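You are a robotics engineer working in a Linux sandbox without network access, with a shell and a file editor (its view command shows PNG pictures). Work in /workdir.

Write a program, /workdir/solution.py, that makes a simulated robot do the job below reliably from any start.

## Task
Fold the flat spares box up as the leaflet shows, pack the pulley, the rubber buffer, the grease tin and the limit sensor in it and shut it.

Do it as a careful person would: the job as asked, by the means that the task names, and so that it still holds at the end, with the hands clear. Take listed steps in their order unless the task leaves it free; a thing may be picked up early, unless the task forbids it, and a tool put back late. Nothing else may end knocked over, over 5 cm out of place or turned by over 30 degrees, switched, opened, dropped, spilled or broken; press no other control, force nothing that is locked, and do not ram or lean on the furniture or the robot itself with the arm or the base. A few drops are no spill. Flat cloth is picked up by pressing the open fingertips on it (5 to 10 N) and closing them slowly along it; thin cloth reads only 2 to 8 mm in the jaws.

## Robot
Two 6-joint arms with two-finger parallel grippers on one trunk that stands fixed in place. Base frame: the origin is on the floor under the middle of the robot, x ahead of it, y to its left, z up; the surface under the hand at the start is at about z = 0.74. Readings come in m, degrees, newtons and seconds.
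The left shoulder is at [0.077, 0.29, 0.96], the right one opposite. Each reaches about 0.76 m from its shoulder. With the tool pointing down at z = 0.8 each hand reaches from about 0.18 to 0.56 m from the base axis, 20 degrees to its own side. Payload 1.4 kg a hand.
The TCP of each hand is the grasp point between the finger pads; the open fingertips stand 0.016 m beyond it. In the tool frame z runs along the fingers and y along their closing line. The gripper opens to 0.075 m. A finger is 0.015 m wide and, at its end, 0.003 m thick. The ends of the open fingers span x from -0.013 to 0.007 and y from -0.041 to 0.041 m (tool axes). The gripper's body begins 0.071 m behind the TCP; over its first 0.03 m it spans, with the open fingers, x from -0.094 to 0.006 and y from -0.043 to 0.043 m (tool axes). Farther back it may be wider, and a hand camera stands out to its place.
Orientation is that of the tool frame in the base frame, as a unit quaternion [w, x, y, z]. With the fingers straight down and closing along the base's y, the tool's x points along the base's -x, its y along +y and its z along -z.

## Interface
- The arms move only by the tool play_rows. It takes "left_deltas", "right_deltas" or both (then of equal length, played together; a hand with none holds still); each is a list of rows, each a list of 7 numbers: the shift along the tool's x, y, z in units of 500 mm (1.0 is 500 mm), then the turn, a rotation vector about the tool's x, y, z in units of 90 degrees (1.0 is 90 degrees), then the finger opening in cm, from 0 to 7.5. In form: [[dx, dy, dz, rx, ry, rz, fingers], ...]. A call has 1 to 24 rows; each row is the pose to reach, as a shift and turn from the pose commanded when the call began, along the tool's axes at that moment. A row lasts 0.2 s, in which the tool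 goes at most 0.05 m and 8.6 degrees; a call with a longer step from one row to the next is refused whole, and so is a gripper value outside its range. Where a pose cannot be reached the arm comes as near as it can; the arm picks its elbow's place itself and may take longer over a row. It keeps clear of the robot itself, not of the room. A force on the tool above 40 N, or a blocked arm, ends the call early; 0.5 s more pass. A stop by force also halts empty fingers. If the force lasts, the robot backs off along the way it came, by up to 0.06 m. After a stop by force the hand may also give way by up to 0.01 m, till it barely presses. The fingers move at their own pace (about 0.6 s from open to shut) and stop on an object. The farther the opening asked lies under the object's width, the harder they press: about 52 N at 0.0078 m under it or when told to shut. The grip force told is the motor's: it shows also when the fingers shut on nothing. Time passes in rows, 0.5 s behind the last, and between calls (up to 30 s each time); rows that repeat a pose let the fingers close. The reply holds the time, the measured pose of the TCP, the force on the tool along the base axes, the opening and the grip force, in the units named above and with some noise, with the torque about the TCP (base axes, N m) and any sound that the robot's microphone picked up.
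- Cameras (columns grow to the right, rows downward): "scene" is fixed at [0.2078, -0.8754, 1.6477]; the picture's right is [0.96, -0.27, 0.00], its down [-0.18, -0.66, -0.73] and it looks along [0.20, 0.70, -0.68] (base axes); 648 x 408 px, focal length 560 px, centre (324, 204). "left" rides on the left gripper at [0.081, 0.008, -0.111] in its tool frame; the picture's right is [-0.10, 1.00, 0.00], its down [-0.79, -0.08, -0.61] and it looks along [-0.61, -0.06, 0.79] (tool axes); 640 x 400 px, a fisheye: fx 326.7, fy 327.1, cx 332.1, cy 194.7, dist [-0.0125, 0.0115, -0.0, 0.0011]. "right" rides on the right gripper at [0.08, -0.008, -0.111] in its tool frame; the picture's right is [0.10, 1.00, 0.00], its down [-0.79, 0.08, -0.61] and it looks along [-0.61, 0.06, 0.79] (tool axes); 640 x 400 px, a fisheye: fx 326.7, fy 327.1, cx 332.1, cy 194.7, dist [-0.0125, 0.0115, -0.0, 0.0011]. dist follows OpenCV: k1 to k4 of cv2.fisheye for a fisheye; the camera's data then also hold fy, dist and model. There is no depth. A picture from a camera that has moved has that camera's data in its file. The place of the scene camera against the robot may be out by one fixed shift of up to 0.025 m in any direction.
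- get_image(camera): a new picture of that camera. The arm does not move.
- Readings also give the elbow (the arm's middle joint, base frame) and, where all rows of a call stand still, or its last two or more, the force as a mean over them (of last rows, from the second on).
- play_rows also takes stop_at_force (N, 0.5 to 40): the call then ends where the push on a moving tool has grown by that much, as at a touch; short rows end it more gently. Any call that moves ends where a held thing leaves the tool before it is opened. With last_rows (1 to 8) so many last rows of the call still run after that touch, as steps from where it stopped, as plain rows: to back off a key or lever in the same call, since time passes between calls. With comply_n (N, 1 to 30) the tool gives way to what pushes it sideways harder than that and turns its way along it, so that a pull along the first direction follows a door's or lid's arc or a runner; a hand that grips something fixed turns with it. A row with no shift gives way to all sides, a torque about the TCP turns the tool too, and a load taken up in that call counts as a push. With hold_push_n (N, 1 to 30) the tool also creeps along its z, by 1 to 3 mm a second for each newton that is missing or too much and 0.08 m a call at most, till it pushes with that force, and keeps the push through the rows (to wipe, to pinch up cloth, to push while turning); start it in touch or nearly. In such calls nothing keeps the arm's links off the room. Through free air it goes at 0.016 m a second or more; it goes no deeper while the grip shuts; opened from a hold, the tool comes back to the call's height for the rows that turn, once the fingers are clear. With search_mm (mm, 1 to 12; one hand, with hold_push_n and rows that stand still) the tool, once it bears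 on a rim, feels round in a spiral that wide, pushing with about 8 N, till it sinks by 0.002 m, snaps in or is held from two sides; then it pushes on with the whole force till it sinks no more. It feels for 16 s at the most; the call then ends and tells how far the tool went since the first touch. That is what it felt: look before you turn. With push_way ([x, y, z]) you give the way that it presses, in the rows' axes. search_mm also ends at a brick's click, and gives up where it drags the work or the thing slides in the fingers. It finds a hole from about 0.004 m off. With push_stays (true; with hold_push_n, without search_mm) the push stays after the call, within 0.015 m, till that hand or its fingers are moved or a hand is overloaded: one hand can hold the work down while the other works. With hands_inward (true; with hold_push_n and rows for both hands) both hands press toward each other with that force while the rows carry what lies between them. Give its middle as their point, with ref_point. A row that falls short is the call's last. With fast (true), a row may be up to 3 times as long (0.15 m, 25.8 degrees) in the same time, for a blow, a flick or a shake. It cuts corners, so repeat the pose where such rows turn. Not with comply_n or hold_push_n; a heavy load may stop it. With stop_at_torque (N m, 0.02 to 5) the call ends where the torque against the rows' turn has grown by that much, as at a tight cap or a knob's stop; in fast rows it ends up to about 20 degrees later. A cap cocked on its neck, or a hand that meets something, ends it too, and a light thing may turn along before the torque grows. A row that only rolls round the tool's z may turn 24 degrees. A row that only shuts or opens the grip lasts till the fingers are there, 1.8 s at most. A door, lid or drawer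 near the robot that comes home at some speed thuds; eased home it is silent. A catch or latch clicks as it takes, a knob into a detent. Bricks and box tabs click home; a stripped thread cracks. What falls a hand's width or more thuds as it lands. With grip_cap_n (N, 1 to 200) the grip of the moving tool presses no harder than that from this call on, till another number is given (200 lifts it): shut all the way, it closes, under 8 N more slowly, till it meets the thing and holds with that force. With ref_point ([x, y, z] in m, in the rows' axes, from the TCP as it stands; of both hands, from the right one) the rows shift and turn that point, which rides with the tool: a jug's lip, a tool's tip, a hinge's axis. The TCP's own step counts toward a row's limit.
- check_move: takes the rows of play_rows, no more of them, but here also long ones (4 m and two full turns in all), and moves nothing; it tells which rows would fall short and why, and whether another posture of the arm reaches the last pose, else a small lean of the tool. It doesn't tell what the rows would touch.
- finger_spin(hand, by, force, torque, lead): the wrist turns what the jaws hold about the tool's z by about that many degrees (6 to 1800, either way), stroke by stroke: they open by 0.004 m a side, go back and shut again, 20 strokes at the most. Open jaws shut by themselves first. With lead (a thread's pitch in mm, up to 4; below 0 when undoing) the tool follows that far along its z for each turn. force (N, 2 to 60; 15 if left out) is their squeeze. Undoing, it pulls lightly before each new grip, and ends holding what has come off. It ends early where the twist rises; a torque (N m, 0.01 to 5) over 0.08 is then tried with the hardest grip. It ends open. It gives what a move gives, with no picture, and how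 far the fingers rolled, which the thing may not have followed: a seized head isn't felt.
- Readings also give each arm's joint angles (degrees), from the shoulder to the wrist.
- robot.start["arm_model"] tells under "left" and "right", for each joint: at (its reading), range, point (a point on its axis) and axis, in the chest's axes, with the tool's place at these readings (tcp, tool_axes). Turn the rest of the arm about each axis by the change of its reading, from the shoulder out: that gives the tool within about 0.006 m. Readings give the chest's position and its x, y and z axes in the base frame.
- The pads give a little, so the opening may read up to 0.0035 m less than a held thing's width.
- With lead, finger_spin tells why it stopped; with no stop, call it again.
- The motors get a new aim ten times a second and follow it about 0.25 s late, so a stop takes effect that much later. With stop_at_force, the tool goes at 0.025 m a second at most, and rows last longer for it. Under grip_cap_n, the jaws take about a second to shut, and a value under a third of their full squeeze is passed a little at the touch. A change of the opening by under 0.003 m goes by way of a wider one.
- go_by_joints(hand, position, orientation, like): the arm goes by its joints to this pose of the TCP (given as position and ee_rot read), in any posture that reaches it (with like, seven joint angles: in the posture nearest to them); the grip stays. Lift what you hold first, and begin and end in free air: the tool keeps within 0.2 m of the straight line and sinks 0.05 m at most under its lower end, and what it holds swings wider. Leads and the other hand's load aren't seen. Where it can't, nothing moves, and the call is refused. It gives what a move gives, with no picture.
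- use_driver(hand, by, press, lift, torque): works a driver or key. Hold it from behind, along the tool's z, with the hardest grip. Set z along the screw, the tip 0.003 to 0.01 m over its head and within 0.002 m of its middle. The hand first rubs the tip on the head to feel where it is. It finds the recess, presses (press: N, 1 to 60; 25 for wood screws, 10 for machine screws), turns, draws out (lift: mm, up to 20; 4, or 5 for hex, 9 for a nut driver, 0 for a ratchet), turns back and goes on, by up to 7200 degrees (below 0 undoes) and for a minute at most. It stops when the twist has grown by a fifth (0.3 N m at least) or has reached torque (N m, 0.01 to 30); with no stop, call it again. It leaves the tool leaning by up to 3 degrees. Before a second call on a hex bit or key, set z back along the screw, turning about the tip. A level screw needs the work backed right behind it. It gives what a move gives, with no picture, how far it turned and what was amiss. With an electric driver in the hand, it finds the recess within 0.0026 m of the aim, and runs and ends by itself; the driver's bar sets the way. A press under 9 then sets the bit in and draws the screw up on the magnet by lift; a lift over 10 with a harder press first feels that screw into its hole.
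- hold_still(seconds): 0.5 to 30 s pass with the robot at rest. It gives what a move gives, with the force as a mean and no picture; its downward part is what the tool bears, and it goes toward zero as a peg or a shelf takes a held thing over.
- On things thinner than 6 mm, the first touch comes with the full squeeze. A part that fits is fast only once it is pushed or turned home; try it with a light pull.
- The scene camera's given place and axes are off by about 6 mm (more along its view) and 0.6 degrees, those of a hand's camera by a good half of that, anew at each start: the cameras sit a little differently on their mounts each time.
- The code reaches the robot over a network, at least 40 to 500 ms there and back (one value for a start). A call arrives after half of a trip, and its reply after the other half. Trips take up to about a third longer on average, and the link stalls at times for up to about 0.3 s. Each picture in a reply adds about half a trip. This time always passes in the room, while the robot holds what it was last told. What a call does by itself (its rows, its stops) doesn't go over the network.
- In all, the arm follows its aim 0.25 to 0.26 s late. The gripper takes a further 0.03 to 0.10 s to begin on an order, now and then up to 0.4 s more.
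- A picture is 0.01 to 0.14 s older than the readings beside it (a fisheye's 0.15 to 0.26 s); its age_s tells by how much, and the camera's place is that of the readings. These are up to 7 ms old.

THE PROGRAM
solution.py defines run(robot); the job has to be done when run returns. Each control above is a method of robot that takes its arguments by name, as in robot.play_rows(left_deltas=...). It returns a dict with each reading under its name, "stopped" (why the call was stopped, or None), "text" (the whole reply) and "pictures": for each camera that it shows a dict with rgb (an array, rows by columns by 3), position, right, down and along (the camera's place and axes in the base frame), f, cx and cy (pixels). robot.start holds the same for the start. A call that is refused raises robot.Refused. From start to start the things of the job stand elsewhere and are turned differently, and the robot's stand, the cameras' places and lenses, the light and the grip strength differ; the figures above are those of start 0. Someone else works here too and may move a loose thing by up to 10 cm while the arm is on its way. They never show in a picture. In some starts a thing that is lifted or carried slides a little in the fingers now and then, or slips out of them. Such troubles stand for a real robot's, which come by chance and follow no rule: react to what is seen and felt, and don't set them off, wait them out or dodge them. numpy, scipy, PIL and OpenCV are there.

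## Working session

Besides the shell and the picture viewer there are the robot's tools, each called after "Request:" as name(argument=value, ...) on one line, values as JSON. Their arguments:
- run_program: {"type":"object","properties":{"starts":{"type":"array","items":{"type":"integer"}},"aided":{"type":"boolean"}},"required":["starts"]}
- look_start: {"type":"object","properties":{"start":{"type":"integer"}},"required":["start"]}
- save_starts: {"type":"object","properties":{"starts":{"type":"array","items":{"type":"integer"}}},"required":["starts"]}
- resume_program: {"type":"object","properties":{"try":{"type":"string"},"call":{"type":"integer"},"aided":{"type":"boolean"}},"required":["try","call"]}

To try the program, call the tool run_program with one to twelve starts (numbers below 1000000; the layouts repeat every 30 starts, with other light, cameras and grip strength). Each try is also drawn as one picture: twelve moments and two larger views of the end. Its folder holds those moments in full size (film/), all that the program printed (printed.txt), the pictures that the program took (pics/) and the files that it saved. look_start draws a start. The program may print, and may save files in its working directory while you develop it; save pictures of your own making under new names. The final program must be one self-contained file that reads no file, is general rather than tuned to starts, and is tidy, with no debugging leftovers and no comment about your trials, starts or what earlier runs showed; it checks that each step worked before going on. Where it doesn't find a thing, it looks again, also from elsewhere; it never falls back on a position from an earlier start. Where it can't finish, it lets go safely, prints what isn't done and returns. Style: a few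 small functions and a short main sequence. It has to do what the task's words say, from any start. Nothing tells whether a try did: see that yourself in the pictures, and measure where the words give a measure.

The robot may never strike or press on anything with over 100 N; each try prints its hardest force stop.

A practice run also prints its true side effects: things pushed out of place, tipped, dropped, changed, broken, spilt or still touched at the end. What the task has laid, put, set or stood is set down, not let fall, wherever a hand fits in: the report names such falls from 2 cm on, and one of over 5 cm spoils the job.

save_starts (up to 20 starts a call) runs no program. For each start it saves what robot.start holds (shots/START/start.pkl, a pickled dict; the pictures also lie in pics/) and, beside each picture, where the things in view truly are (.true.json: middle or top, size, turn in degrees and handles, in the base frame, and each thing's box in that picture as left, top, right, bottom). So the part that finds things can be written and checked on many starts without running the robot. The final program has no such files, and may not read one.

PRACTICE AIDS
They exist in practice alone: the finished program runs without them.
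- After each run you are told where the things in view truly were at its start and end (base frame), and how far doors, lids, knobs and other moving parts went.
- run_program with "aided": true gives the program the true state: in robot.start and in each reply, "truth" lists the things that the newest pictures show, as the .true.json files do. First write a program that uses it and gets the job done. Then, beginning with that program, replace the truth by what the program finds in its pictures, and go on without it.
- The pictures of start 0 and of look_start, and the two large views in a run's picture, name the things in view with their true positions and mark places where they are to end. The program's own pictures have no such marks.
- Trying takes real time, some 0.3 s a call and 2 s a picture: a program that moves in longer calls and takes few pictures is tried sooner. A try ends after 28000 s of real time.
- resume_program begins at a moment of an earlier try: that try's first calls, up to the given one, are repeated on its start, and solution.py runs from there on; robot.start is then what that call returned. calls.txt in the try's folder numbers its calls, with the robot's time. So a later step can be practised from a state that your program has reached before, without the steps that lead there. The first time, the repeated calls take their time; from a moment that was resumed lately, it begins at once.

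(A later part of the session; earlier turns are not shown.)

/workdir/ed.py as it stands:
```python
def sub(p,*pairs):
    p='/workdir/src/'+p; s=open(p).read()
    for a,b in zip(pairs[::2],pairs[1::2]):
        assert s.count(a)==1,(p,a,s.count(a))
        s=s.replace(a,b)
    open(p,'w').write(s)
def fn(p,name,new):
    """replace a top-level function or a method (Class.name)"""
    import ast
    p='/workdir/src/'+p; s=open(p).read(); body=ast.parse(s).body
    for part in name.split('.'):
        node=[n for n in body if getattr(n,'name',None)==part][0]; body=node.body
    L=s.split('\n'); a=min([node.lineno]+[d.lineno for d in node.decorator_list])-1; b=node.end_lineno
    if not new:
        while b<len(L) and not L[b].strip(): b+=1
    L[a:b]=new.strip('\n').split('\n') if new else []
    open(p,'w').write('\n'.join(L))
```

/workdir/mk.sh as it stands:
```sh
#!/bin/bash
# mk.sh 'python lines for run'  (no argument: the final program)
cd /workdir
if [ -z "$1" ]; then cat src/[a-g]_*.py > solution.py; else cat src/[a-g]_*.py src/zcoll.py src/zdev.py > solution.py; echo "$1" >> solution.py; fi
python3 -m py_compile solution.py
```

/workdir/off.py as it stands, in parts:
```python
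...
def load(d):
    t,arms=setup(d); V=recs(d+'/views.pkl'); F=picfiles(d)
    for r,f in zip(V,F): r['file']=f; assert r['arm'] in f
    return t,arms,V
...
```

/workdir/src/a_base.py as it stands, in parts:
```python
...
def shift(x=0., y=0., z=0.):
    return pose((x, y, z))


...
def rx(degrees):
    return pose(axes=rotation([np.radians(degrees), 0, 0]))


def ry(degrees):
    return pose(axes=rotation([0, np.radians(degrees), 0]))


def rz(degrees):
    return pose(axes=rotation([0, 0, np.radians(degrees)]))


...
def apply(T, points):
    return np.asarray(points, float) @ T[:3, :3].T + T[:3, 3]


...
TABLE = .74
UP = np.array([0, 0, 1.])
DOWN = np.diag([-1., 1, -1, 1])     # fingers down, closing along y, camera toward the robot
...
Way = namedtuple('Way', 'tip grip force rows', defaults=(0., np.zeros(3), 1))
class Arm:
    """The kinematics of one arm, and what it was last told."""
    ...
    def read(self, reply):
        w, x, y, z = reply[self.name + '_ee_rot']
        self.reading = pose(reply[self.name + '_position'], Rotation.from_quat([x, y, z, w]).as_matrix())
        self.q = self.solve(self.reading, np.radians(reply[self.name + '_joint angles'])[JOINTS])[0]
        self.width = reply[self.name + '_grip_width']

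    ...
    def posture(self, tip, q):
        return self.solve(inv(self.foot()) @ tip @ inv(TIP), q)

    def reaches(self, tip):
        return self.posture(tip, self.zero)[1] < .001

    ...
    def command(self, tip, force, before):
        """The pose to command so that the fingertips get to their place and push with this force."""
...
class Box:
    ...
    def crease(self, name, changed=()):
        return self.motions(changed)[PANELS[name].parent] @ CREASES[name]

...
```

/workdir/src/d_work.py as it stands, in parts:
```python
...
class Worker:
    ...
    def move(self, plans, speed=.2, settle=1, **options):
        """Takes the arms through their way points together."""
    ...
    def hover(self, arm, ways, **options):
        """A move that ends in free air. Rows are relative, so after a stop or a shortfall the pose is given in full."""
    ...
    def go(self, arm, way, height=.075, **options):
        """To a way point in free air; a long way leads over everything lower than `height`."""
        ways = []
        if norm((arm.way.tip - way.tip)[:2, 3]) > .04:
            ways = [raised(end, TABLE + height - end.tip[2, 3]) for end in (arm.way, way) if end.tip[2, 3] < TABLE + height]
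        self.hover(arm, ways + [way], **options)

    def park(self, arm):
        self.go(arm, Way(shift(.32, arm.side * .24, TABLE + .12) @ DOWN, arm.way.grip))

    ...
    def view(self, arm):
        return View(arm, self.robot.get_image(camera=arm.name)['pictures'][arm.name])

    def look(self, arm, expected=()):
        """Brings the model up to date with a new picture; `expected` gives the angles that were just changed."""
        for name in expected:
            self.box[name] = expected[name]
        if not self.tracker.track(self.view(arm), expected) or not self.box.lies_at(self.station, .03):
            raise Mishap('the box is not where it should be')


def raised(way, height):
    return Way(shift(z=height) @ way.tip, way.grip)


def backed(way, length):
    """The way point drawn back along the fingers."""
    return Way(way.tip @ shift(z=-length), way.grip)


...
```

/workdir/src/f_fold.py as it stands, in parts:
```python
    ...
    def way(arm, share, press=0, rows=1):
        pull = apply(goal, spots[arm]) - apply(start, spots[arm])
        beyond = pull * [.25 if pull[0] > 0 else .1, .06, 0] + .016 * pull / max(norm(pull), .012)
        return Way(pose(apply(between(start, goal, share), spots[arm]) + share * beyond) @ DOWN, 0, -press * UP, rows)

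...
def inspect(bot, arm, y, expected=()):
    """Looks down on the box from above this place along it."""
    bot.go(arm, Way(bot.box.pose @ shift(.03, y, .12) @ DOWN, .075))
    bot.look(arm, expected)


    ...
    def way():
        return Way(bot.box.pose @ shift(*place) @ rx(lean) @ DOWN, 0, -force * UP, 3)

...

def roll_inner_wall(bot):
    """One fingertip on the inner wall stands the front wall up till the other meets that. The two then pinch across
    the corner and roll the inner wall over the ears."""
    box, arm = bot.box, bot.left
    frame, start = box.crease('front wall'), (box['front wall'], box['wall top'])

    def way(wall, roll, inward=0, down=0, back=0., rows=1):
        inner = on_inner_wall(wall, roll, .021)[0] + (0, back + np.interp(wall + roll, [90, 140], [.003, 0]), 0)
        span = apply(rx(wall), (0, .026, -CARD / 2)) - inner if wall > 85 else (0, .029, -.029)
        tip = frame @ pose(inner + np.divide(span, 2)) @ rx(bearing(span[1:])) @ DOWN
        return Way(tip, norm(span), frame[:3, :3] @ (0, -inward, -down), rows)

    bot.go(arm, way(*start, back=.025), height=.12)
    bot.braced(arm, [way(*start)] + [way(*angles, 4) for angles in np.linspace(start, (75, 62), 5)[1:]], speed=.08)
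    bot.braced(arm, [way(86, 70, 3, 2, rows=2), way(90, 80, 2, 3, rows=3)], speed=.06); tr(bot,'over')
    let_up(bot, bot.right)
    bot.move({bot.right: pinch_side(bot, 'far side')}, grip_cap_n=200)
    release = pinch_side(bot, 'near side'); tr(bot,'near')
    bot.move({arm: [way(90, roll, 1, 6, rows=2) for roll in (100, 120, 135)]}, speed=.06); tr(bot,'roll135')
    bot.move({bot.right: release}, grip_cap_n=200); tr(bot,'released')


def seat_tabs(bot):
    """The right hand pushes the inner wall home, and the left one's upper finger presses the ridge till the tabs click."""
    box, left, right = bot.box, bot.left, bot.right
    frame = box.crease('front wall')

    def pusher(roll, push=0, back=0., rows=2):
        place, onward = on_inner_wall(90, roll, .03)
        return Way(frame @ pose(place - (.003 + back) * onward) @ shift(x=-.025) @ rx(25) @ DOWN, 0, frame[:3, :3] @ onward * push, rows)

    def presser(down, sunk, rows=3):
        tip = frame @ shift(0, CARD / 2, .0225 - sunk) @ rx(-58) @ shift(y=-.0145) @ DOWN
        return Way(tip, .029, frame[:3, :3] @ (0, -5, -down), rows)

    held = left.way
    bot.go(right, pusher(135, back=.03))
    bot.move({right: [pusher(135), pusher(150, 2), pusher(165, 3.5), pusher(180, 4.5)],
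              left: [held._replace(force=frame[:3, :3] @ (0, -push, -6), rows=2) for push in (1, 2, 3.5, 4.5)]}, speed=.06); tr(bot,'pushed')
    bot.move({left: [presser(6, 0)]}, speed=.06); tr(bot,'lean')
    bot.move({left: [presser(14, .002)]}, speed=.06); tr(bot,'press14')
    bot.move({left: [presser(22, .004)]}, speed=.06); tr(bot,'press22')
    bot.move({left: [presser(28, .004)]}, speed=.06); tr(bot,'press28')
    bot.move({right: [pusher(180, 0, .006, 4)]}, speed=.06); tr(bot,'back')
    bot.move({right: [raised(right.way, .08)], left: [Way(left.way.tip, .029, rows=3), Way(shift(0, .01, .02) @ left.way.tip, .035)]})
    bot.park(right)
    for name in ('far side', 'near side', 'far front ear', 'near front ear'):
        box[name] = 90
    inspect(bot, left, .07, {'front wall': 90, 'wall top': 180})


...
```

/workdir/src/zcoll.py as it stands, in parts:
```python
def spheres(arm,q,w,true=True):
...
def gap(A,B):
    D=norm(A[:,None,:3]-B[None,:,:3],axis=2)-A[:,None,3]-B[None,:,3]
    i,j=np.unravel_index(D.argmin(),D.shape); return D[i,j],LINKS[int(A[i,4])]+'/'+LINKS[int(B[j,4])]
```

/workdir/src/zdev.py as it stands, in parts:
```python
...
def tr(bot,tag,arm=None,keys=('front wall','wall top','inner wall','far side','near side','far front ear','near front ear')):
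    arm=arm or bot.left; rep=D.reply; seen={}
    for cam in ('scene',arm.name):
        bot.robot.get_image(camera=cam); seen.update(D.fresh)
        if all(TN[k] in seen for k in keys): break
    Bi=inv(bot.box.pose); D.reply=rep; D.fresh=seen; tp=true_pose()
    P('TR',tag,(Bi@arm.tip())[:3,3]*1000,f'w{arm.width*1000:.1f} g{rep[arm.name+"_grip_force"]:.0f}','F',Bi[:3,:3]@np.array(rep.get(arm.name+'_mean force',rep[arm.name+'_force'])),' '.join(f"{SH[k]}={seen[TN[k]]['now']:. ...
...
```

```bash
cd /workdir; cat > /tmp/e1.py <<'E'
from ed import *
sub('f_fold.py',"""    bot.move({arm: [way(90, roll, 1, 6, rows=2) for roll in (100, 120, 135)]}, speed=.06); tr(bot,'roll135')
    bot.move({bot.right: release}, grip_cap_n=200); tr(bot,'released')
""","""    bot.move({arm: [way(90, roll, 1, 6, rows=2) for roll in (100, 120, 135, 150, 165)] + [on_double_wall(box, .011)]}, speed=.06)
    bot.move({bot.right: release}, grip_cap_n=200); tr(bot,'released')
    for name in ('far side', 'near side', 'far front ear', 'near front ear', 'front wall'):
        box[name] = 90
    box['wall top'] = 180
""", "def roll_inner_wall(bot):", '''def on_double_wall(box, opening, rows=2):
    return Way(box.pose @ shift(0, .0725, .021) @ ry(13) @ DOWN, opening, -6 * UP, rows)


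def roll_inner_wall(bot):''')
fn('f_fold.py','seat_tabs','''
def seat_tabs(bot):
    """While the left hand holds the double wall together, the right one presses on its ridge till the tabs click."""
    box, left, right = bot.box, bot.left, bot.right

    def press(y, height, force=0, rows=1):
        return Way(box.pose @ shift(-.052, y, height) @ rz(-45) @ rx(52) @ shift(y=.0034) @ DOWN, 0, -force * UP, rows)

    pinch = left.way
    bot.go(right, backed(press(.07, .07), .03), height=.09)
    bot.look(right)
    bot.move({right: [press(.07, .065), press(.07, .053)]}, speed=.06); tr(bot,'on',right)
    bot.move({right: [press(.07, .052, 10, 3)]}, speed=.06); tr(bot,'10',right)
    bot.move({right: [press(.07, .05, 22, 3)]}, speed=.06); tr(bot,'22',right)
    bot.move({left: [pinch._replace(grip=.0075)]}, settle=3); tr(bot,'pinch')
    bot.move({left: [pinch._replace(grip=.012)]}, settle=3); tr(bot,'loose')
    bot.move({right: [press(.07, .05, 30, 3)]}, speed=.06); tr(bot,'30',right)
    bot.move({right: [press(.07, .052, 0, 3), press(.07, .07), backed(press(.07, .08), .03)]})
    bot.park(right)
    free = Way(pinch.tip, .04, rows=3)
    bot.hover(left, [free, raised(free, .05)])
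    inspect(bot, left, .07, {'front wall': 90, 'wall top': 180})
''')
E
python3 /tmp/e1.py; ./mk.sh 'def run(robot): D.fix=True; D.tries=1; dev(robot,steps=[fold_front],resume=(68,"fold_ears"))'
```

```text
(no output)
```

Request:
resume_program(try="068_start7", call=109, aided=true)

```text
start 7: the program ran to its end; ended at 347 s after 66 calls; force stops 0; side effects: none; picture: runs/074_start7/film.png
truly, at the start (base frame, m): flat spares box middle [0.352, 0.1, 0.741], turned 174.0 degrees; pulley middle [0.607, 0.163, 0.749], turned -166.0 degrees; flat spares box inside top [0.352, 0.099, 0.743], turned 174.0 degrees; rubber buffer middle [0.526, 0.173, 0.749], turned -25.0 degrees; grease tin middle [0.549, -0.06, 0.749], turned 99.0 degrees; limit sensor middle [0.546, -0.153, 0.748], turned -179.0 degrees; flat spares box front wall middle [0.362, 0.2, 0.741], turned to -0.0 degrees (shut 90.0, open 0.0); flat spares box wall top middle [0.365, 0.227, 0.741], turned to -0.0 degrees (shut 90.0, open 0.0); flat spares box inner wall middle [0.367, 0.253, 0.741], turned to 0.0 degrees (shut 90.0, open 0.0); flat spares box left front ear middle [0.457, 0.193, 0.741], turned to -0.0 degrees (shut 90.0, open 0.0); flat spares box right front ear middle [0.268, 0.212, 0.741], turned to -0.0 degrees (shut 90.0, open 0.0); flat spares box left side middle [0.446, 0.091, 0.741], turned to -0.0 degrees (shut 90.0, open 0.0); flat spares box right side middle [0.257, 0.11, 0.741], turned to -0.0 degrees (shut 90.0, open 0.0); white guide roller middle [0.375, 0.39, 0.746], turned -90.0 degrees; white guide roller middle [0.45, 0.39, 0.746], turned -90.0 degrees; flat spares box back wall middle [0.342, 0.0, 0.741], turned to -0.0 degrees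 (shut 90.0, open 0.0)
truly, at the end (base frame, m): flat spares box middle [0.349, 0.04, 0.741], turned -180.0 degrees; pulley middle [0.607, 0.163, 0.749], turned -166.0 degrees; flat spares box inside top [0.349, 0.039, 0.743], turned -180.0 degrees; rubber buffer middle [0.526, 0.173, 0.749], turned -25.0 degrees; grease tin middle [0.549, -0.06, 0.749], turned 99.0 degrees; limit sensor middle [0.546, -0.153, 0.748], turned -179.0 degrees; flat spares box lid flap middle [0.349, -0.245, 0.742], turned to 0.6 degrees (shut 90.0, open 0.0); flat spares box wall top middle [0.349, 0.146, 0.782], turned to 32.2 degrees (shut 90.0, open 0.0); flat spares box inner wall middle [0.349, 0.126, 0.795], turned to 70.5 degrees (shut 90.0, open 0.0); flat spares box lid middle [0.349, -0.155, 0.742], turned to -0.1 degrees (shut 90.0, open 0.0); flat spares box right lid wing middle [0.264, -0.158, 0.742], turned to 0.3 degrees (shut 90.0, open 0.0); flat spares box front wall middle [0.349, 0.132, 0.76], turned to 51.6 degrees (shut 90.0, open 0.0); flat spares box right front ear middle [0.303, 0.118, 0.769], turned to 81.3 degrees (shut 90.0, open 0.0); flat spares box left front ear middle [0.396, 0.118, 0.769], turned to 80.2 degrees (shut 90.0, open 0.0); flat spares box left lid wing middle [0.434, -0.158, 0.742], turned to 0.3 degrees (shut 90.0, open 0.0); white guide roller middle [0.375, 0.39, 0.746], turned -90.0 degrees
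truly, parts that move: flat spares box front wall turns from 90 (shut) to 0 (open) degrees: -0 at the start, -0 to 90.6 on the way, 51.6 at the end; flat spares box wall top turns from 90 (shut) to 0 (open) degrees: -0 at the start, -0 to 58.6 on the way, 32.2 at the end; flat spares box inner wall turns from 90 (shut) to 0 (open) degrees: 0 at the start, 0 to 125.2 on the way, 70.5 at the end; flat spares box left front ear turns from 90 (shut) to 0 (open) degrees: -0 at the start, -0 to 98.4 on the way, 80.2 at the end; flat spares box right front ear turns from 90 (shut) to 0 (open) degrees: -0 at the start, -0 to 102.9 on the way, 81.3 at the end; flat spares box left side turns from 90 (shut) to 0 (open) degrees: -0 at the start, -0 to 87.9 on the way, 80.9 at the end; flat spares box right side turns from 90 (shut) to 0 (open) degrees: -0 at the start, -0 to 91.9 on the way, 82.2 at the end; flat spares box back wall turns from 90 (shut) to 0 (open) degrees: -0 at the start, -0.9 to 0.4 on the way, 0.4 at the end
```

```bash
cd /workdir; ./show.sh 74 'resync|drag|push_ear|FIX|left the tool' | sed 's/; /\n/g'
```

```text
== 074_start7
111 raise_front_wall top=14(1+15)
115 raise_front_wall front=26(27) top=52(8+41)
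119 TR over [-3 61 44] w40.7 g6 F [0 3 1] front=88 top=13 inner=70 FS=76 NS=74 FFE=98 NFE=103 [-6 -2 1]
134 TR near [-1 62 44] w40.4 g1 F [-4 0 4] front=86 top=16 inner=69 FS=83 NS=92 FFE=89 NFE=90 [-4 -3 -0]
140 TR released [-3 73 19] w10.8 g4 F [1 -0 3] front=90 top=55 inner=120 FS=88 NS=88 FFE=90 NFE=90 [-5 3 1]
143 seat_tabs 
145 TR on [-51 71 56] w0.0 g40 F [-1 -4 4] front=90 top=56 inner=120 FS=88 NS=88 FFE=90 NFE=90 [-4 -1 1]
146 ! seat_tabs right reach 1:  the robot's body
short by 0.011 m and 2.0 degrees)
147 ! seat_tabs right reach 1:  the robot's body
short by 0.011 m and 2.0 degrees)
148 ! seat_tabs right reach 1:  the robot's body
short by 0.012 m and 2.0 degrees)
150 TR 10 [-50 71 56] w0.0 g40 F [-1 -2 3] front=90 top=56 inner=120 FS=88 NS=88 FFE=90 NFE=90 [-4 -1 1]
151 ! seat_tabs right reach 1:  the robot's body
short by 0.015 m and 3.0 degrees)
152 ! seat_tabs right reach 1:  the robot's body
short by 0.013 m and 3.0 degrees)
153 ! seat_tabs right reach 1:  the robot's body
short by 0.013 m and 3.0 degrees)
155 TR 22 [-50 71 56] w0.0 g39 F [-1 -2 3] front=90 top=56 inner=120 FS=88 NS=88 FFE=90 NFE=90 [-4 -1 1]
157 TR pinch [-3 70 19] w8.5 g26 F [4 -2 4] front=91 top=59 inner=121 FS=88 NS=88 FFE=90 NFE=90 [-5 -1 1]
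159 TR loose [-1 69 20] w15.6 g1 F [-2 1 1] front=90 top=53 inner=121 FS=88 NS=88 FFE=90 NFE=90 [-3 -1 0]
160 ! seat_tabs right reach 1:  the robot's body
short by 0.008 m and 2.0 degrees)
161 ! seat_tabs right reach 1:  the robot's body
short by 0.009 m and 2.0 degrees)
162 ! seat_tabs right reach 1:  the robot's body
short by 0.009 m and 2.0 degrees)
164 TR 30 [-50 72 56] w0.0 g39 F [-0 -1 2] front=90 top=53 inner=121 FS=88 NS=88 FFE=90 NFE=90 [-4 -0 0]
166 ~ gap -2 camera/finger
171 inspect 0.78 d[-2 3 -1]  front=47(52) top=180(32+70) NS=90(82) NFE=90(81)
171 MISHAP the inner wall sprang back
171 UNFINISHED the inner wall sprang back
```

```bash
cd /workdir; sed -i 's/shift(-.052, y, height) @ rz(-45) @ rx(52)/shift(-.052, y, height) @ rz(-28) @ rx(50)/; s/press(.07, .07), backed(press(.07, .08), .03)\]/backed(press(.07, .06), .06)]/; s/backed(press(.07, .07), .03), height/backed(press(.07, .06), .05), height/' src/f_fold.py; ./mk.sh 'def run(robot): D.fix=True; D.tries=1; dev(robot,steps=[fold_front],resume=(68,"fold_ears"))'
```

```text
(no output)
```

Request:
resume_program(try="068_start7", call=109, aided=true)

```text
start 7: the program ran to its end; ended at 337 s after 60 calls; force stops 0; side effects: none; picture: runs/075_start7/film.png
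truly, at the start (base frame, m): flat spares box middle [0.352, 0.1, 0.741], turned 174.0 degrees; pulley middle [0.607, 0.163, 0.749], turned -166.0 degrees; flat spares box inside top [0.352, 0.099, 0.743], turned 174.0 degrees; rubber buffer middle [0.526, 0.173, 0.749], turned -25.0 degrees; grease tin middle [0.549, -0.06, 0.749], turned 99.0 degrees; limit sensor middle [0.546, -0.153, 0.748], turned -179.0 degrees; flat spares box front wall middle [0.362, 0.2, 0.741], turned to -0.0 degrees (shut 90.0, open 0.0); flat spares box wall top middle [0.365, 0.227, 0.741], turned to -0.0 degrees (shut 90.0, open 0.0); flat spares box inner wall middle [0.367, 0.253, 0.741], turned to 0.0 degrees (shut 90.0, open 0.0); flat spares box left front ear middle [0.457, 0.193, 0.741], turned to -0.0 degrees (shut 90.0, open 0.0); flat spares box right front ear middle [0.268, 0.212, 0.741], turned to -0.0 degrees (shut 90.0, open 0.0); flat spares box left side middle [0.446, 0.091, 0.741], turned to -0.0 degrees (shut 90.0, open 0.0); flat spares box right side middle [0.257, 0.11, 0.741], turned to -0.0 degrees (shut 90.0, open 0.0); white guide roller middle [0.375, 0.39, 0.746], turned -90.0 degrees; white guide roller middle [0.45, 0.39, 0.746], turned -90.0 degrees; flat spares box back wall middle [0.342, 0.0, 0.741], turned to -0.0 degrees (shut 90.0, open 0.0)
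truly, at the end (base frame, m): flat spares box middle [0.349, 0.041, 0.741], turned 179.0 degrees; pulley middle [0.607, 0.163, 0.749], turned -166.0 degrees; flat spares box inside top [0.349, 0.039, 0.743], turned 179.0 degrees; rubber buffer middle [0.526, 0.173, 0.749], turned -25.0 degrees; grease tin middle [0.549, -0.06, 0.749], turned 99.0 degrees; limit sensor middle [0.546, -0.153, 0.748], turned -179.0 degrees; flat spares box lid flap middle [0.343, -0.245, 0.742], turned to 0.7 degrees (shut 90.0, open 0.0); flat spares box wall top middle [0.351, 0.147, 0.782], turned to 30.3 degrees (shut 90.0, open 0.0); flat spares box inner wall middle [0.35, 0.127, 0.796], turned to 70.7 degrees (shut 90.0, open 0.0); flat spares box lid middle [0.345, -0.154, 0.742], turned to -0.2 degrees (shut 90.0, open 0.0); flat spares box right front ear middle [0.304, 0.12, 0.769], turned to 81.2 degrees (shut 90.0, open 0.0); flat spares box front wall middle [0.35, 0.132, 0.76], turned to 51.5 degrees (shut 90.0, open 0.0); flat spares box right lid wing middle [0.26, -0.156, 0.742], turned to 0.3 degrees (shut 90.0, open 0.0); flat spares box left front ear middle [0.397, 0.118, 0.769], turned to 80.2 degrees (shut 90.0, open 0.0); flat spares box left lid wing middle [0.43, -0.159, 0.742], turned to 0.3 degrees (shut 90.0, open 0.0); white guide roller middle [0.375, 0.39, 0.746], turned -90.0 degrees
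truly, parts that move: flat spares box front wall turns from 90 (shut) to 0 (open) degrees: -0 at the start, -0 to 90.6 on the way, 51.5 at the end; flat spares box wall top turns from 90 (shut) to 0 (open) degrees: -0 at the start, -0 to 58.4 on the way, 30.3 at the end; flat spares box inner wall turns from 90 (shut) to 0 (open) degrees: 0 at the start, 0 to 124.2 on the way, 70.7 at the end; flat spares box left front ear turns from 90 (shut) to 0 (open) degrees: -0 at the start, -0 to 98 on the way, 80.2 at the end; flat spares box right front ear turns from 90 (shut) to 0 (open) degrees: -0 at the start, -0 to 102.5 on the way, 81.2 at the end; flat spares box left side turns from 90 (shut) to 0 (open) degrees: -0 at the start, -0 to 87.8 on the way, 80.9 at the end; flat spares box right side turns from 90 (shut) to 0 (open) degrees: -0 at the start, -0 to 92 on the way, 82.2 at the end; flat spares box back wall turns from 90 (shut) to 0 (open) degrees: -0 at the start, -1 to 0.2 on the way, 0.1 at the end
```

```bash
cd /workdir; ./show.sh 75 'resync|drag|push_ear|FIX|left the tool' | sed 's/; /\n/g' | tail -n +5
```

```text
130 TR near [-2 62 44] w40.0 g1 F [1 1 2] front=88 top=15 inner=68 FS=83 NS=90 FFE=89 NFE=90 [-5 -2 1]
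135 TR released [-1 72 21] w11.4 g3 F [5 -3 5] front=90 top=54 inner=121 FS=88 NS=88 FFE=90 NFE=90 [-4 1 0]
138 seat_tabs top=180(54+120)
140 TR on [-52 69 54] w0.0 g36 F [-0 -3 5] front=90 top=55 inner=120 FS=88 NS=88 FFE=90 NFE=90 [-4 -1 -0]
141 ! seat_tabs right reach 2:  the robot's body
short by 0.01 m and 2.0 degrees)
142 ! seat_tabs right reach 1:  the robot's body
short by 0.012 m and 2.0 degrees)
144 TR 10 [-52 70 52] w0.0 g36 F [-1 -2 7] front=90 top=55 inner=120 FS=88 NS=88 FFE=90 NFE=90 [-4 -1 -0]
145 ! seat_tabs right reach 1:  the robot's body
short by 0.012 m and 2.0 degrees)
146 ! seat_tabs right reach 1:  the robot's body
short by 0.012 m and 3.0 degrees)
147 ! seat_tabs right reach 1:  the robot's body
short by 0.013 m and 3.0 degrees)
149 TR 22 [-51 71 53] w0.0 g36 F [-3 -4 4] front=90 top=55 inner=120 FS=88 NS=88 FFE=90 NFE=90 [-4 -0 -0]
151 TR pinch [-0 72 20] w9.0 g12 F [-4 2 3] front=91 top=58 inner=121 FS=88 NS=88 FFE=90 NFE=90 [-4 1 -0]
153 TR loose [-0 72 21] w12.0 g2 F [-0 0 0] front=90 top=55 inner=119 FS=88 NS=88 FFE=90 NFE=90 [-4 2 -0]
154 ! seat_tabs right reach 1:  the robot's body
short by 0.01 m and 2.0 degrees)
155 ! seat_tabs right reach 1:  the robot's body
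short by 0.009 m and 2.0 degrees)
156 ! seat_tabs right reach 1:  the robot's body
short by 0.008 m and 2.0 degrees)
158 TR 30 [-51 66 47] w0.0 g37 F [-1 -1 2] front=90 top=55 inner=119 FS=88 NS=88 FFE=90 NFE=90 [-4 2 -0]
160 ~ gap -2 camera/finger
165 inspect 0.77 d[-2 3 -0] e[1 -4 -1] front=46(52) top=180(30+71) NS=90(82) NFE=90(81)
165 MISHAP the inner wall sprang back
165 UNFINISHED the inner wall sprang back
```

```bash
cd /workdir; cat runs/*/out.txt runs/*/printed.txt 2>/dev/null | grep -o "(row [0-9]*: [^;]*" | sed 's/row [0-9]*//' | sort | uniq -c | sort -rn | head; grep -h "seat_tabs" runs/075_start7/det.txt | cut -c1-260 | head -30; grep -n "check_move" *.py | head
```

```text
     65 (: the arm would meet the robot's body
     40 (: the arm would meet the other arm
      9 (: the arm can't take that pose from this posture
      6 (: joint 4 at its end (1 is at the shoulder)
136 seat_tabs | l [-1 72 21] lag[2 0 -1] w11.3 F[3 -2 4] want[0 0 6] | R [-70 37 93] lag[1 1 2] w0.0 F[1 -1 4] want[0 0 0]
138 seat_tabs r 0.90 d[1 -3 -1] top=180(54+120) e[4 2 0] 
139 seat_tabs | l [-1 69 21] lag[2 -0 -1] w11.3 F[3 -2 5] want[0 0 6] | R [-52 69 54] lag[1 3 2] w0.0 F[-0 -3 5] want[0 0 0]
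141   ! seat_tabs right hand out of reach, approached as far as the arm can: row 2 (row 2: the arm would meet the robot's body; short by 0.01 m and 2.0 degrees)
142   ! seat_tabs right hand out of reach, approached as far as the arm can: row 1 (row 1: the arm would meet the robot's body; short by 0.012 m and 2.0 degrees)
143 seat_tabs | l [-0 70 21] lag[2 -1 -1] w11.3 F[-6 2 4] want[0 0 6] | R [-52 70 52] lag[-1 -2 -3] w0.0 F[-1 -2 7] want[0 0 10]
145   ! seat_tabs right hand out of reach, approached as far as the arm can: row 1 (row 1: the arm would meet the robot's body; short by 0.012 m and 2.0 degrees)
146   ! seat_tabs right hand out of reach, approached as far as the arm can: row 1 (row 1: the arm would meet the robot's body; short by 0.012 m and 3.0 degrees)
147   ! seat_tabs right hand out of reach, approached as far as the arm can: row 1 (row 1: the arm would meet the robot's body; short by 0.013 m and 3.0 degrees)
148 seat_tabs | l [-0 70 21] lag[2 -1 -1] w11.3 F[-4 2 4] want[0 0 6] | R [-51 71 53] lag[-4 -7 -12] w0.0 F[-3 -4 4] want[0 0 22]
150 seat_tabs | L [-0 72 20] lag[2 -3 -0] w9.0 F[-4 2 3] want[0 0 6] | r [-51 67 48] lag[-4 -4 -7] w0.0 F[-2 -2 3] want[0 0 22]
152 seat_tabs | L [-0 72 21] lag[2 -3 -1] w12.0 F[-0 0 0] want[0 0 6] | r [-51 67 48] lag[-4 -3 -7] w0.0 F[-1 -2 3] want[0 0 22]
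154   ! seat_tabs right hand out of reach, approached as far as the arm can: row 1 (row 1: the arm would meet the robot's body; short by 0.01 m and 2.0 degrees)
155   ! seat_tabs right hand out of reach, approached as far as the arm can: row 1 (row 1: the arm would meet the robot's body; short by 0.009 m and 2.0 degrees)
156   ! seat_tabs right hand out of reach, approached as far as the arm can: row 1 (row 1: the arm would meet the robot's body; short by 0.008 m and 2.0 degrees)
157 seat_tabs | l [-0 72 21] lag[2 -3 -1] w12.0 F[0 -0 0] want[0 0 6] | R [-51 66 47] lag[-5 -6 -11] w0.0 F[-1 -1 2] want[0 0 30]
159 seat_tabs | l [-0 72 21] lag[2 -2 -1] w12.0 F[0 0 1] want[0 0 6] | R [-58 55 168] lag[-14 -23 -67] w0.0 F[4 4 -5] want[0 0 0]
160 seat_tabs | l [-0 72 21] lag[2 -2 -1] w12.0 F[-1 -1 1] want[0 0 6] | R [-17 -251 101] lag[-15 -28 19] w0.0 F[-5 0 -0] want[0 0 0]
162 seat_tabs | L [0 72 73] lag[-0 -2 -2] w39.8 F[6 -4 -2] want[0 0 0] | r [-33 -279 120] lag[0 1 -0] w0.0 F[2 1 -2] want[0 0 0]
```

View /workdir/runs/075_start7/film.png

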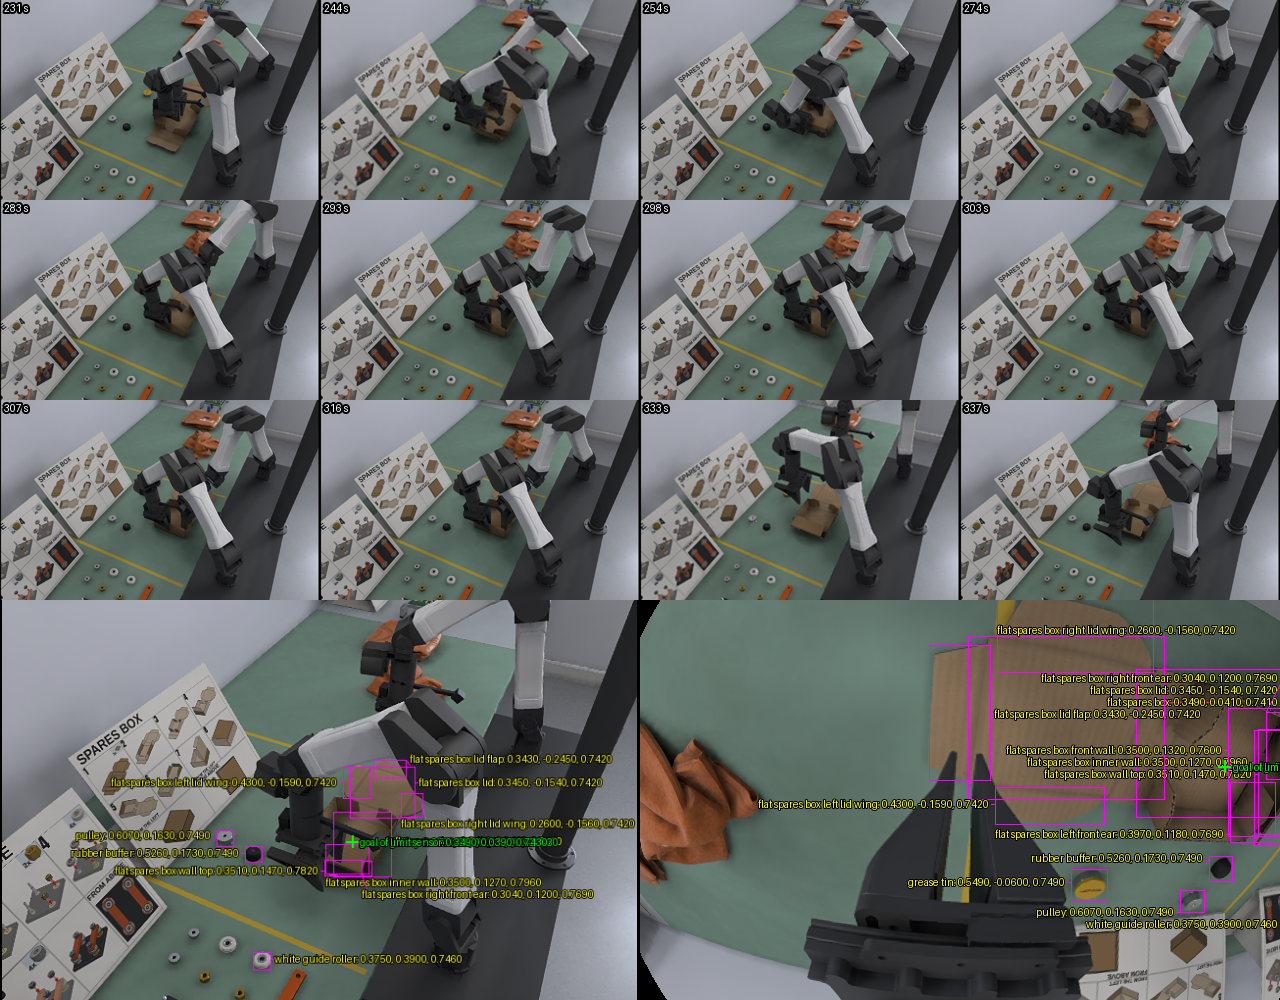

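```bash
cd /workdir; cat > t6.py <<'E'
import pickle,sys
exec(''.join(open(f'/workdir/src/{f}.py').read() for f in ('a_base','zcoll')))
st=pickle.load(open('/workdir/runs/071_start17/start.pkl','rb'))
L,R=[Arm(n,st,np.zeros(30)) for n in ('left','right')]
np.set_printoptions(precision=3,suppress=True)
def S(a,tip,w):
    q,m=a.posture(tip,a.zero); return spheres(a,q,w),m,q
def cam(tip,F):
    q,m=R.posture(tip,R.zero); R.slack=np.zeros(6); T,_=R.command(tip,-F*UP,q); return apply(T,(.086,0,-.118))
B=shift(.353,.04,TABLE)
for psi,l in ((-45,52),(-28,50)):
    print([cam(B@shift(-.052,.07,.052)@rz(psi)@rx(l)@DOWN,F) for F in (0,4,10,25)])
for x,l,h in ((.2,0,0),(.3,15,0),(.32,25,0)): print(x,l,cam(shift(x,-.1,TABLE)@ry(-l)@DOWN,0))
for xl,ll,xr in ((0,-13,-.05),(.02,-13,-.035),(.03,-13,-.025),(.03,-20,-.03)):
    a,ml,_=S(L,B@shift(xl,.072,.021)@ry(-ll)@DOWN,.012)
    print(xl,ll,xr,'!' if ml>.001 else '',L.reaches(shift(.41,.03,TABLE)@shift(xl,.072,.021)@ry(-ll)@DOWN))
    for lr in (42,50):
      for sp in (0,-12):
        out=[]
        for psi in (-40,-30,-20,-10):
            tip=B@shift(xr,.07,.052)@rz(psi)@rx(lr)@rz(sp)@DOWN
            b,mr,q=S(R,tip,0); c=cam(tip,25)
            g=gap(a,b); out.append(f'{psi}:{g[0]*1000:.0f}{g[1][0]}{g[1].split("/")[1][0]}'+('!' if mr>.001 else '')+f'({c[0]:.3f},{c[2]:.3f})')
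        print('   ',lr,sp,*out)
E
python3 t6.py
```

```text
[array([0.167, 0.098, 0.878]), array([0.164, 0.093, 0.869]), array([0.159, 0.086, 0.856]), array([0.146, 0.065, 0.826])]
[array([0.178, 0.061, 0.881]), array([0.177, 0.058, 0.873]), array([0.174, 0.053, 0.862]), array([0.165, 0.036, 0.834])]
0.2 0 [ 0.115 -0.099  0.875]
0.3 15 [ 0.184 -0.099  0.848]
0.32 25 [ 0.187 -0.099  0.826]
0 -13 -0.05  True
    42 0 -40:12cb(0.164,0.848) -30:13cb(0.173,0.848) -20:14cb(0.184,0.849) -10:6bb(0.198,0.850)
    42 -12 -40:17cb(0.174,0.855) -30:17cb(0.181,0.856) -20:18cb(0.190,0.857) -10:9bb(0.202,0.857)
    50 0 -40:27cb(0.155,0.831) -30:28cb(0.165,0.833) -20:26bb(0.179,0.835) -10:12bb(0.195,0.836)
    50 -12 -40:31cb(0.164,0.841) -30:31cb(0.173,0.843) -20:32cb(0.185,0.845) -10:18bb(0.199,0.845)
0.02 -13 -0.035  True
    42 0 -40:14cb(0.179,0.847) -30:14cb(0.187,0.848) -20:14cb(0.199,0.849) -10:7bb(0.213,0.849)
    42 -12 -40:18cb(0.189,0.855) -30:18cb(0.196,0.855) -20:18cb(0.205,0.856) -10:11bb(0.217,0.856)
    50 0 -40:29cb(0.169,0.831) -30:29cb(0.180,0.833) -20:28bb(0.193,0.835) -10:14bb(0.210,0.835)
    50 -12 -40:32cb(0.179,0.841) -30:32cb(0.188,0.842) -20:32cb(0.200,0.844) -10:19bb(0.214,0.844)
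0.03 -13 -0.025  True
    42 0 -40:14cb(0.189,0.847) -30:14cb(0.197,0.847) -20:14cb(0.209,0.848) -10:7bb(0.222,0.849)
    42 -12 -40:18cb(0.199,0.854) -30:18cb(0.206,0.855) -20:18cb(0.215,0.855) -10:11bb(0.227,0.856)
    50 0 -40:29cb(0.179,0.831) -30:29cb(0.190,0.833) -20:28bb(0.203,0.834) -10:14bb(0.220,0.835)
    50 -12 -40:32cb(0.189,0.840) -30:32cb(0.198,0.842) -20:32cb(0.210,0.844) -10:19bb(0.224,0.844)
0.03 -20 -0.03  False
    42 0 -40:30cb(0.184,0.847) -30:28cb(0.192,0.848) -20:25cb(0.204,0.848) -10:18bb(0.217,0.849)
    42 -12 -40:32cb(0.194,0.855) -30:29cb(0.201,0.855) -20:26cb(0.210,0.856) -10:20bb(0.222,0.856)
    50 0 -40:45cb(0.174,0.831) -30:42cb(0.185,0.833) -20:39bb(0.198,0.834) -10:24bb(0.215,0.835)
    50 -12 -40:47cb(0.184,0.840) -30:44cb(0.193,0.842) -20:41cb(0.205,0.844) -10:27bb(0.219,0.844)
```

```bash
cd /workdir; cat > /tmp/e1.py <<'E'
from ed import *
sub('f_fold.py',"shift(-.052, y, height) @ rz(-28) @ rx(50) @","shift(-.032, y, height) @ rz(-20) @ rx(50) @ rz(-12) @",
"shift(0, .0725, .021) @ ry(13)","shift(.018, .0725, .021) @ ry(13)",
"frame, start = box.crease('front wall'), (box['front wall'], box['wall top'])\n\n    def way(wall, roll, inward","frame, start = box.crease('front wall') @ shift(x=.018), (box['front wall'], box['wall top'])\n\n    def way(wall, roll, inward",
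"backed(press(.07, .06), .06)]})","backed(press(.07, .06), .05), raised(backed(press(.07, .06), .12), -.03)]})")
E
python3 /tmp/e1.py; ./mk.sh 'def run(robot): D.fix=True; D.tries=1; dev(robot,steps=[fold_front],resume=(68,"fold_ears"))'
```

```text
(no output)
```

Request:
resume_program(try="068_start7", call=109, aided=true)

```text
start 7: the program ran to its end; ended at 329 s after 52 calls; force stops 0; side effects: none; picture: runs/076_start7/film.png
truly, at the start (base frame, m): flat spares box middle [0.352, 0.1, 0.741], turned 174.0 degrees; pulley middle [0.607, 0.163, 0.749], turned -166.0 degrees; flat spares box inside top [0.352, 0.099, 0.743], turned 174.0 degrees; rubber buffer middle [0.526, 0.173, 0.749], turned -25.0 degrees; grease tin middle [0.549, -0.06, 0.749], turned 99.0 degrees; limit sensor middle [0.546, -0.153, 0.748], turned -179.0 degrees; flat spares box front wall middle [0.362, 0.2, 0.741], turned to -0.0 degrees (shut 90.0, open 0.0); flat spares box wall top middle [0.365, 0.227, 0.741], turned to -0.0 degrees (shut 90.0, open 0.0); flat spares box inner wall middle [0.367, 0.253, 0.741], turned to 0.0 degrees (shut 90.0, open 0.0); flat spares box left front ear middle [0.457, 0.193, 0.741], turned to -0.0 degrees (shut 90.0, open 0.0); flat spares box right front ear middle [0.268, 0.212, 0.741], turned to -0.0 degrees (shut 90.0, open 0.0); flat spares box left side middle [0.446, 0.091, 0.741], turned to -0.0 degrees (shut 90.0, open 0.0); flat spares box right side middle [0.257, 0.11, 0.741], turned to -0.0 degrees (shut 90.0, open 0.0); white guide roller middle [0.375, 0.39, 0.746], turned -90.0 degrees; white guide roller middle [0.45, 0.39, 0.746], turned -90.0 degrees; flat spares box back wall middle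 [0.342, 0.0, 0.741], turned to -0.0 degrees (shut 90.0, open 0.0)
truly, at the end (base frame, m): flat spares box middle [0.354, 0.045, 0.741], turned 179.0 degrees; pulley middle [0.607, 0.163, 0.749], turned -166.0 degrees; flat spares box inside top [0.354, 0.044, 0.743], turned 179.0 degrees; rubber buffer middle [0.526, 0.173, 0.749], turned -25.0 degrees; grease tin middle [0.549, -0.06, 0.749], turned 99.0 degrees; limit sensor middle [0.546, -0.153, 0.748], turned -179.0 degrees; flat spares box wall top middle [0.355, 0.151, 0.782], turned to 38.1 degrees (shut 90.0, open 0.0); flat spares box lid flap middle [0.351, -0.24, 0.742], turned to 0.7 degrees (shut 90.0, open 0.0); flat spares box inner wall middle [0.355, 0.129, 0.793], turned to 70.6 degrees (shut 90.0, open 0.0); flat spares box right front ear middle [0.309, 0.123, 0.769], turned to 81.2 degrees (shut 90.0, open 0.0); flat spares box front wall middle [0.355, 0.137, 0.76], turned to 51.5 degrees (shut 90.0, open 0.0); flat spares box right lid wing middle [0.267, -0.152, 0.742], turned to 0.3 degrees (shut 90.0, open 0.0); flat spares box lid middle [0.352, -0.15, 0.742], turned to -0.1 degrees (shut 90.0, open 0.0); flat spares box left front ear middle [0.401, 0.123, 0.769], turned to 80.2 degrees (shut 90.0, open 0.0); flat spares box left lid wing middle [0.437, -0.154, 0.742], turned to 0.3 degrees (shut 90.0, open 0.0); white guide roller middle [0.375, 0.39, 0.746], turned -90.0 degrees
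truly, parts that move: flat spares box front wall turns from 90 (shut) to 0 (open) degrees: -0 at the start, -0.1 to 90.5 on the way, 51.5 at the end; flat spares box wall top turns from 90 (shut) to 0 (open) degrees: -0 at the start, -0 to 70.8 on the way, 38.1 at the end; flat spares box inner wall turns from 90 (shut) to 0 (open) degrees: 0 at the start, 0 to 122.1 on the way, 70.6 at the end; flat spares box left front ear turns from 90 (shut) to 0 (open) degrees: -0 at the start, -0 to 97.4 on the way, 80.2 at the end; flat spares box right front ear turns from 90 (shut) to 0 (open) degrees: -0 at the start, -0 to 102 on the way, 81.2 at the end; flat spares box left side turns from 90 (shut) to 0 (open) degrees: -0 at the start, -0 to 88.4 on the way, 80.9 at the end; flat spares box right side turns from 90 (shut) to 0 (open) degrees: -0 at the start, -0 to 92 on the way, 82.2 at the end; flat spares box back wall turns from 90 (shut) to 0 (open) degrees: -0 at the start, -2.9 to 0.2 on the way, 0.1 at the end
```

```bash
cd /workdir; ./show.sh 76 'resync|drag|push_ear|FIX|left the tool' | sed 's/; /\n/g' | tail -n +4
```

```text
119 TR over [15 61 44] w41.0 g6 F [-0 3 1] front=88 top=15 inner=68 FS=76 NS=74 FFE=97 NFE=102 [-6 -2 1]
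131 TR near [16 61 43] w40.0 g1 F [2 1 1] front=86 top=19 inner=70 FS=83 NS=92 FFE=89 NFE=90 [-5 -3 -0]
136 TR released [14 70 21] w11.4 g3 F [-0 -0 7] front=90 top=54 inner=120 FS=88 NS=88 FFE=90 NFE=90 [-5 -1 1]
139 seat_tabs top=180(54+120)
141 TR on [-32 70 55] w0.0 g40 F [-1 -1 5] front=90 top=55 inner=120 FS=88 NS=88 FFE=90 NFE=90 [-5 -2 -1]
143 TR 10 [-32 71 52] w0.0 g40 F [-2 -5 12] front=90 top=56 inner=119 FS=88 NS=88 FFE=90 NFE=90 [-5 -2 -1]
145 TR 22 [-30 72 47] w0.0 g40 F [-4 -4 20] front=90 top=66 inner=114 FS=88 NS=88 FFE=90 NFE=90 [-4 0 -1]
147 TR pinch [17 73 18] w9.0 g28 F [1 1 5] front=90 top=66 inner=114 FS=88 NS=88 FFE=90 NFE=90 [-5 2 -2]
149 TR loose [17 72 19] w12.8 g0 F [1 -0 0] front=90 top=71 inner=106 FS=88 NS=88 FFE=90 NFE=90 [-5 2 -2]
151 TR 30 [-30 69 42] w0.0 g40 F [-4 -3 22] front=90 top=71 inner=106 FS=88 NS=88 FFE=90 NFE=90 [-4 2 -2]
157 inspect 0.79 d[-7 -4 -0]  front=47(52) top=180(38+71) NS=90(82) NFE=90(81)
157 MISHAP the inner wall sprang back
157 UNFINISHED the inner wall sprang back
```

```bash
cd /workdir; grep -h "seat_tabs" runs/076_start7/det.txt | cut -c1-260 | head -12; ls runs/076_start7/pics | tail -22; grep -h -i "click" runs/*/det.txt runs/*/printed.txt runs/*/out.txt 2>/dev/null | cut -c1-200 | sort | uniq -c | head
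```

```text
137 seat_tabs | l [15 70 20] lag[4 3 -1] w11.3 F[-1 1 7] want[0 0 6] | R [-44 35 93] lag[1 1 2] w0.0 F[-0 -0 3] want[0 0 0]
139 seat_tabs r 0.96 d[1 -1 1] top=180(54+120) e[5 3 -0] 
140 seat_tabs | l [16 69 20] lag[4 1 -0] w11.3 F[-1 -0 6] want[0 0 6] | R [-32 70 55] lag[1 2 1] w0.0 F[-1 -1 5] want[0 0 0]
142 seat_tabs | l [16 70 19] lag[4 0 1] w11.3 F[-0 1 6] want[0 0 6] | R [-32 71 52] lag[-0 -3 -3] w0.0 F[-2 -5 12] want[0 0 10]
144 seat_tabs | l [17 73 18] lag[3 -3 1] w11.8 F[-0 2 4] want[0 0 6] | R [-30 72 47] lag[-3 -8 -7] w0.0 F[-4 -4 20] want[0 0 22]
146 seat_tabs | L [17 73 18] lag[3 -3 2] w9.0 F[1 1 5] want[0 0 6] | r [-29 72 47] lag[-4 -8 -6] w0.0 F[-5 -7 22] want[0 0 22]
148 seat_tabs | L [17 72 19] lag[3 -2 1] w12.8 F[1 -0 0] want[0 0 6] | r [-29 72 47] lag[-5 -8 -6] w0.0 F[-4 -4 19] want[0 0 22]
150 seat_tabs | l [17 72 19] lag[3 -2 1] w12.8 F[-0 -0 -0] want[0 0 6] | R [-30 69 42] lag[-4 -8 -6] w0.0 F[-4 -3 22] want[0 0 30]
152 seat_tabs | l [18 71 19] lag[2 -1 1] w14.9 F[-7 3 0] want[0 0 6] | R [-63 -16 108] lag[1 2 2] w0.0 F[3 3 -3] want[0 0 0]
153 seat_tabs | l [18 72 19] lag[2 -1 1] w12.3 F[-7 2 3] want[0 0 6] | R [-35 -277 120] lag[1 -0 0] w0.0 F[-7 -1 -0] want[0 0 0]
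154 seat_tabs | L [20 70 69] lag[-1 -0 2] w40.5 F[2 -2 -2] want[0 0 0] | r [-36 -278 120] lag[1 1 -0] w0.0 F[1 -1 -0] want[0 0 0]
150_scene.json
150_scene.png
163_scene.json
163_scene.png
168_scene.json
168_scene.png
171_right.json
171_right.png
173_scene.json
173_scene.png
175_scene.json
175_scene.png
177_scene.json
177_scene.png
179_scene.json
179_scene.png
181_scene.json
181_scene.png
183_scene.json
183_scene.png
189_left.json
189_left.png
      1    ! 141 heard: click, click
      2 148   ! roll_inner_wall heard: click, click
```

```bash
cd /workdir; cat > /tmp/e1.py <<'E'
from ed import *
s=open('src/f_fold.py').read()
i=s.index("    bot.move({right: [press(.07, .065), press(.07, .053)]}")
j=s.index("    bot.move({right: [press(.07, .052, 0, 3), backed")
s=s[:i]+'''    for y in (.073, .076):
        bot.move({right: [press(y, .065), press(y, .053)]}, speed=.06); tr(bot,'on',right); bot.view(left)
        bot.move({right: [press(y, .052, 10, 3), press(y, .05, 22, 3)]}, speed=.06); tr(bot,'22',right); bot.view(left)
        bot.move({right: [press(y, .048, 30, 3)]}, speed=.06); tr(bot,'30',right); bot.view(left)
        bot.move({left: [pinch._replace(grip=.0075)]}, settle=3); tr(bot,'pinch')
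        bot.move({left: [pinch._replace(grip=.014)]}, settle=3); tr(bot,'loose'); bot.view(left)
        bot.move({left: [pinch._replace(grip=.011)]}, settle=3)
        bot.move({right: [press(y, .052, 0, 4), press(y, .065)]}, speed=.06); tr(bot,'up',right)
'''+s[j:].replace("press(.07, .052, 0, 3), backed","backed",1)
open('src/f_fold.py','w').write(s)
E
python3 /tmp/e1.py; ./mk.sh 'def run(robot): D.fix=True; D.tries=1; dev(robot,steps=[fold_front],resume=(68,"fold_ears"))'
```

```text
(no output)
```

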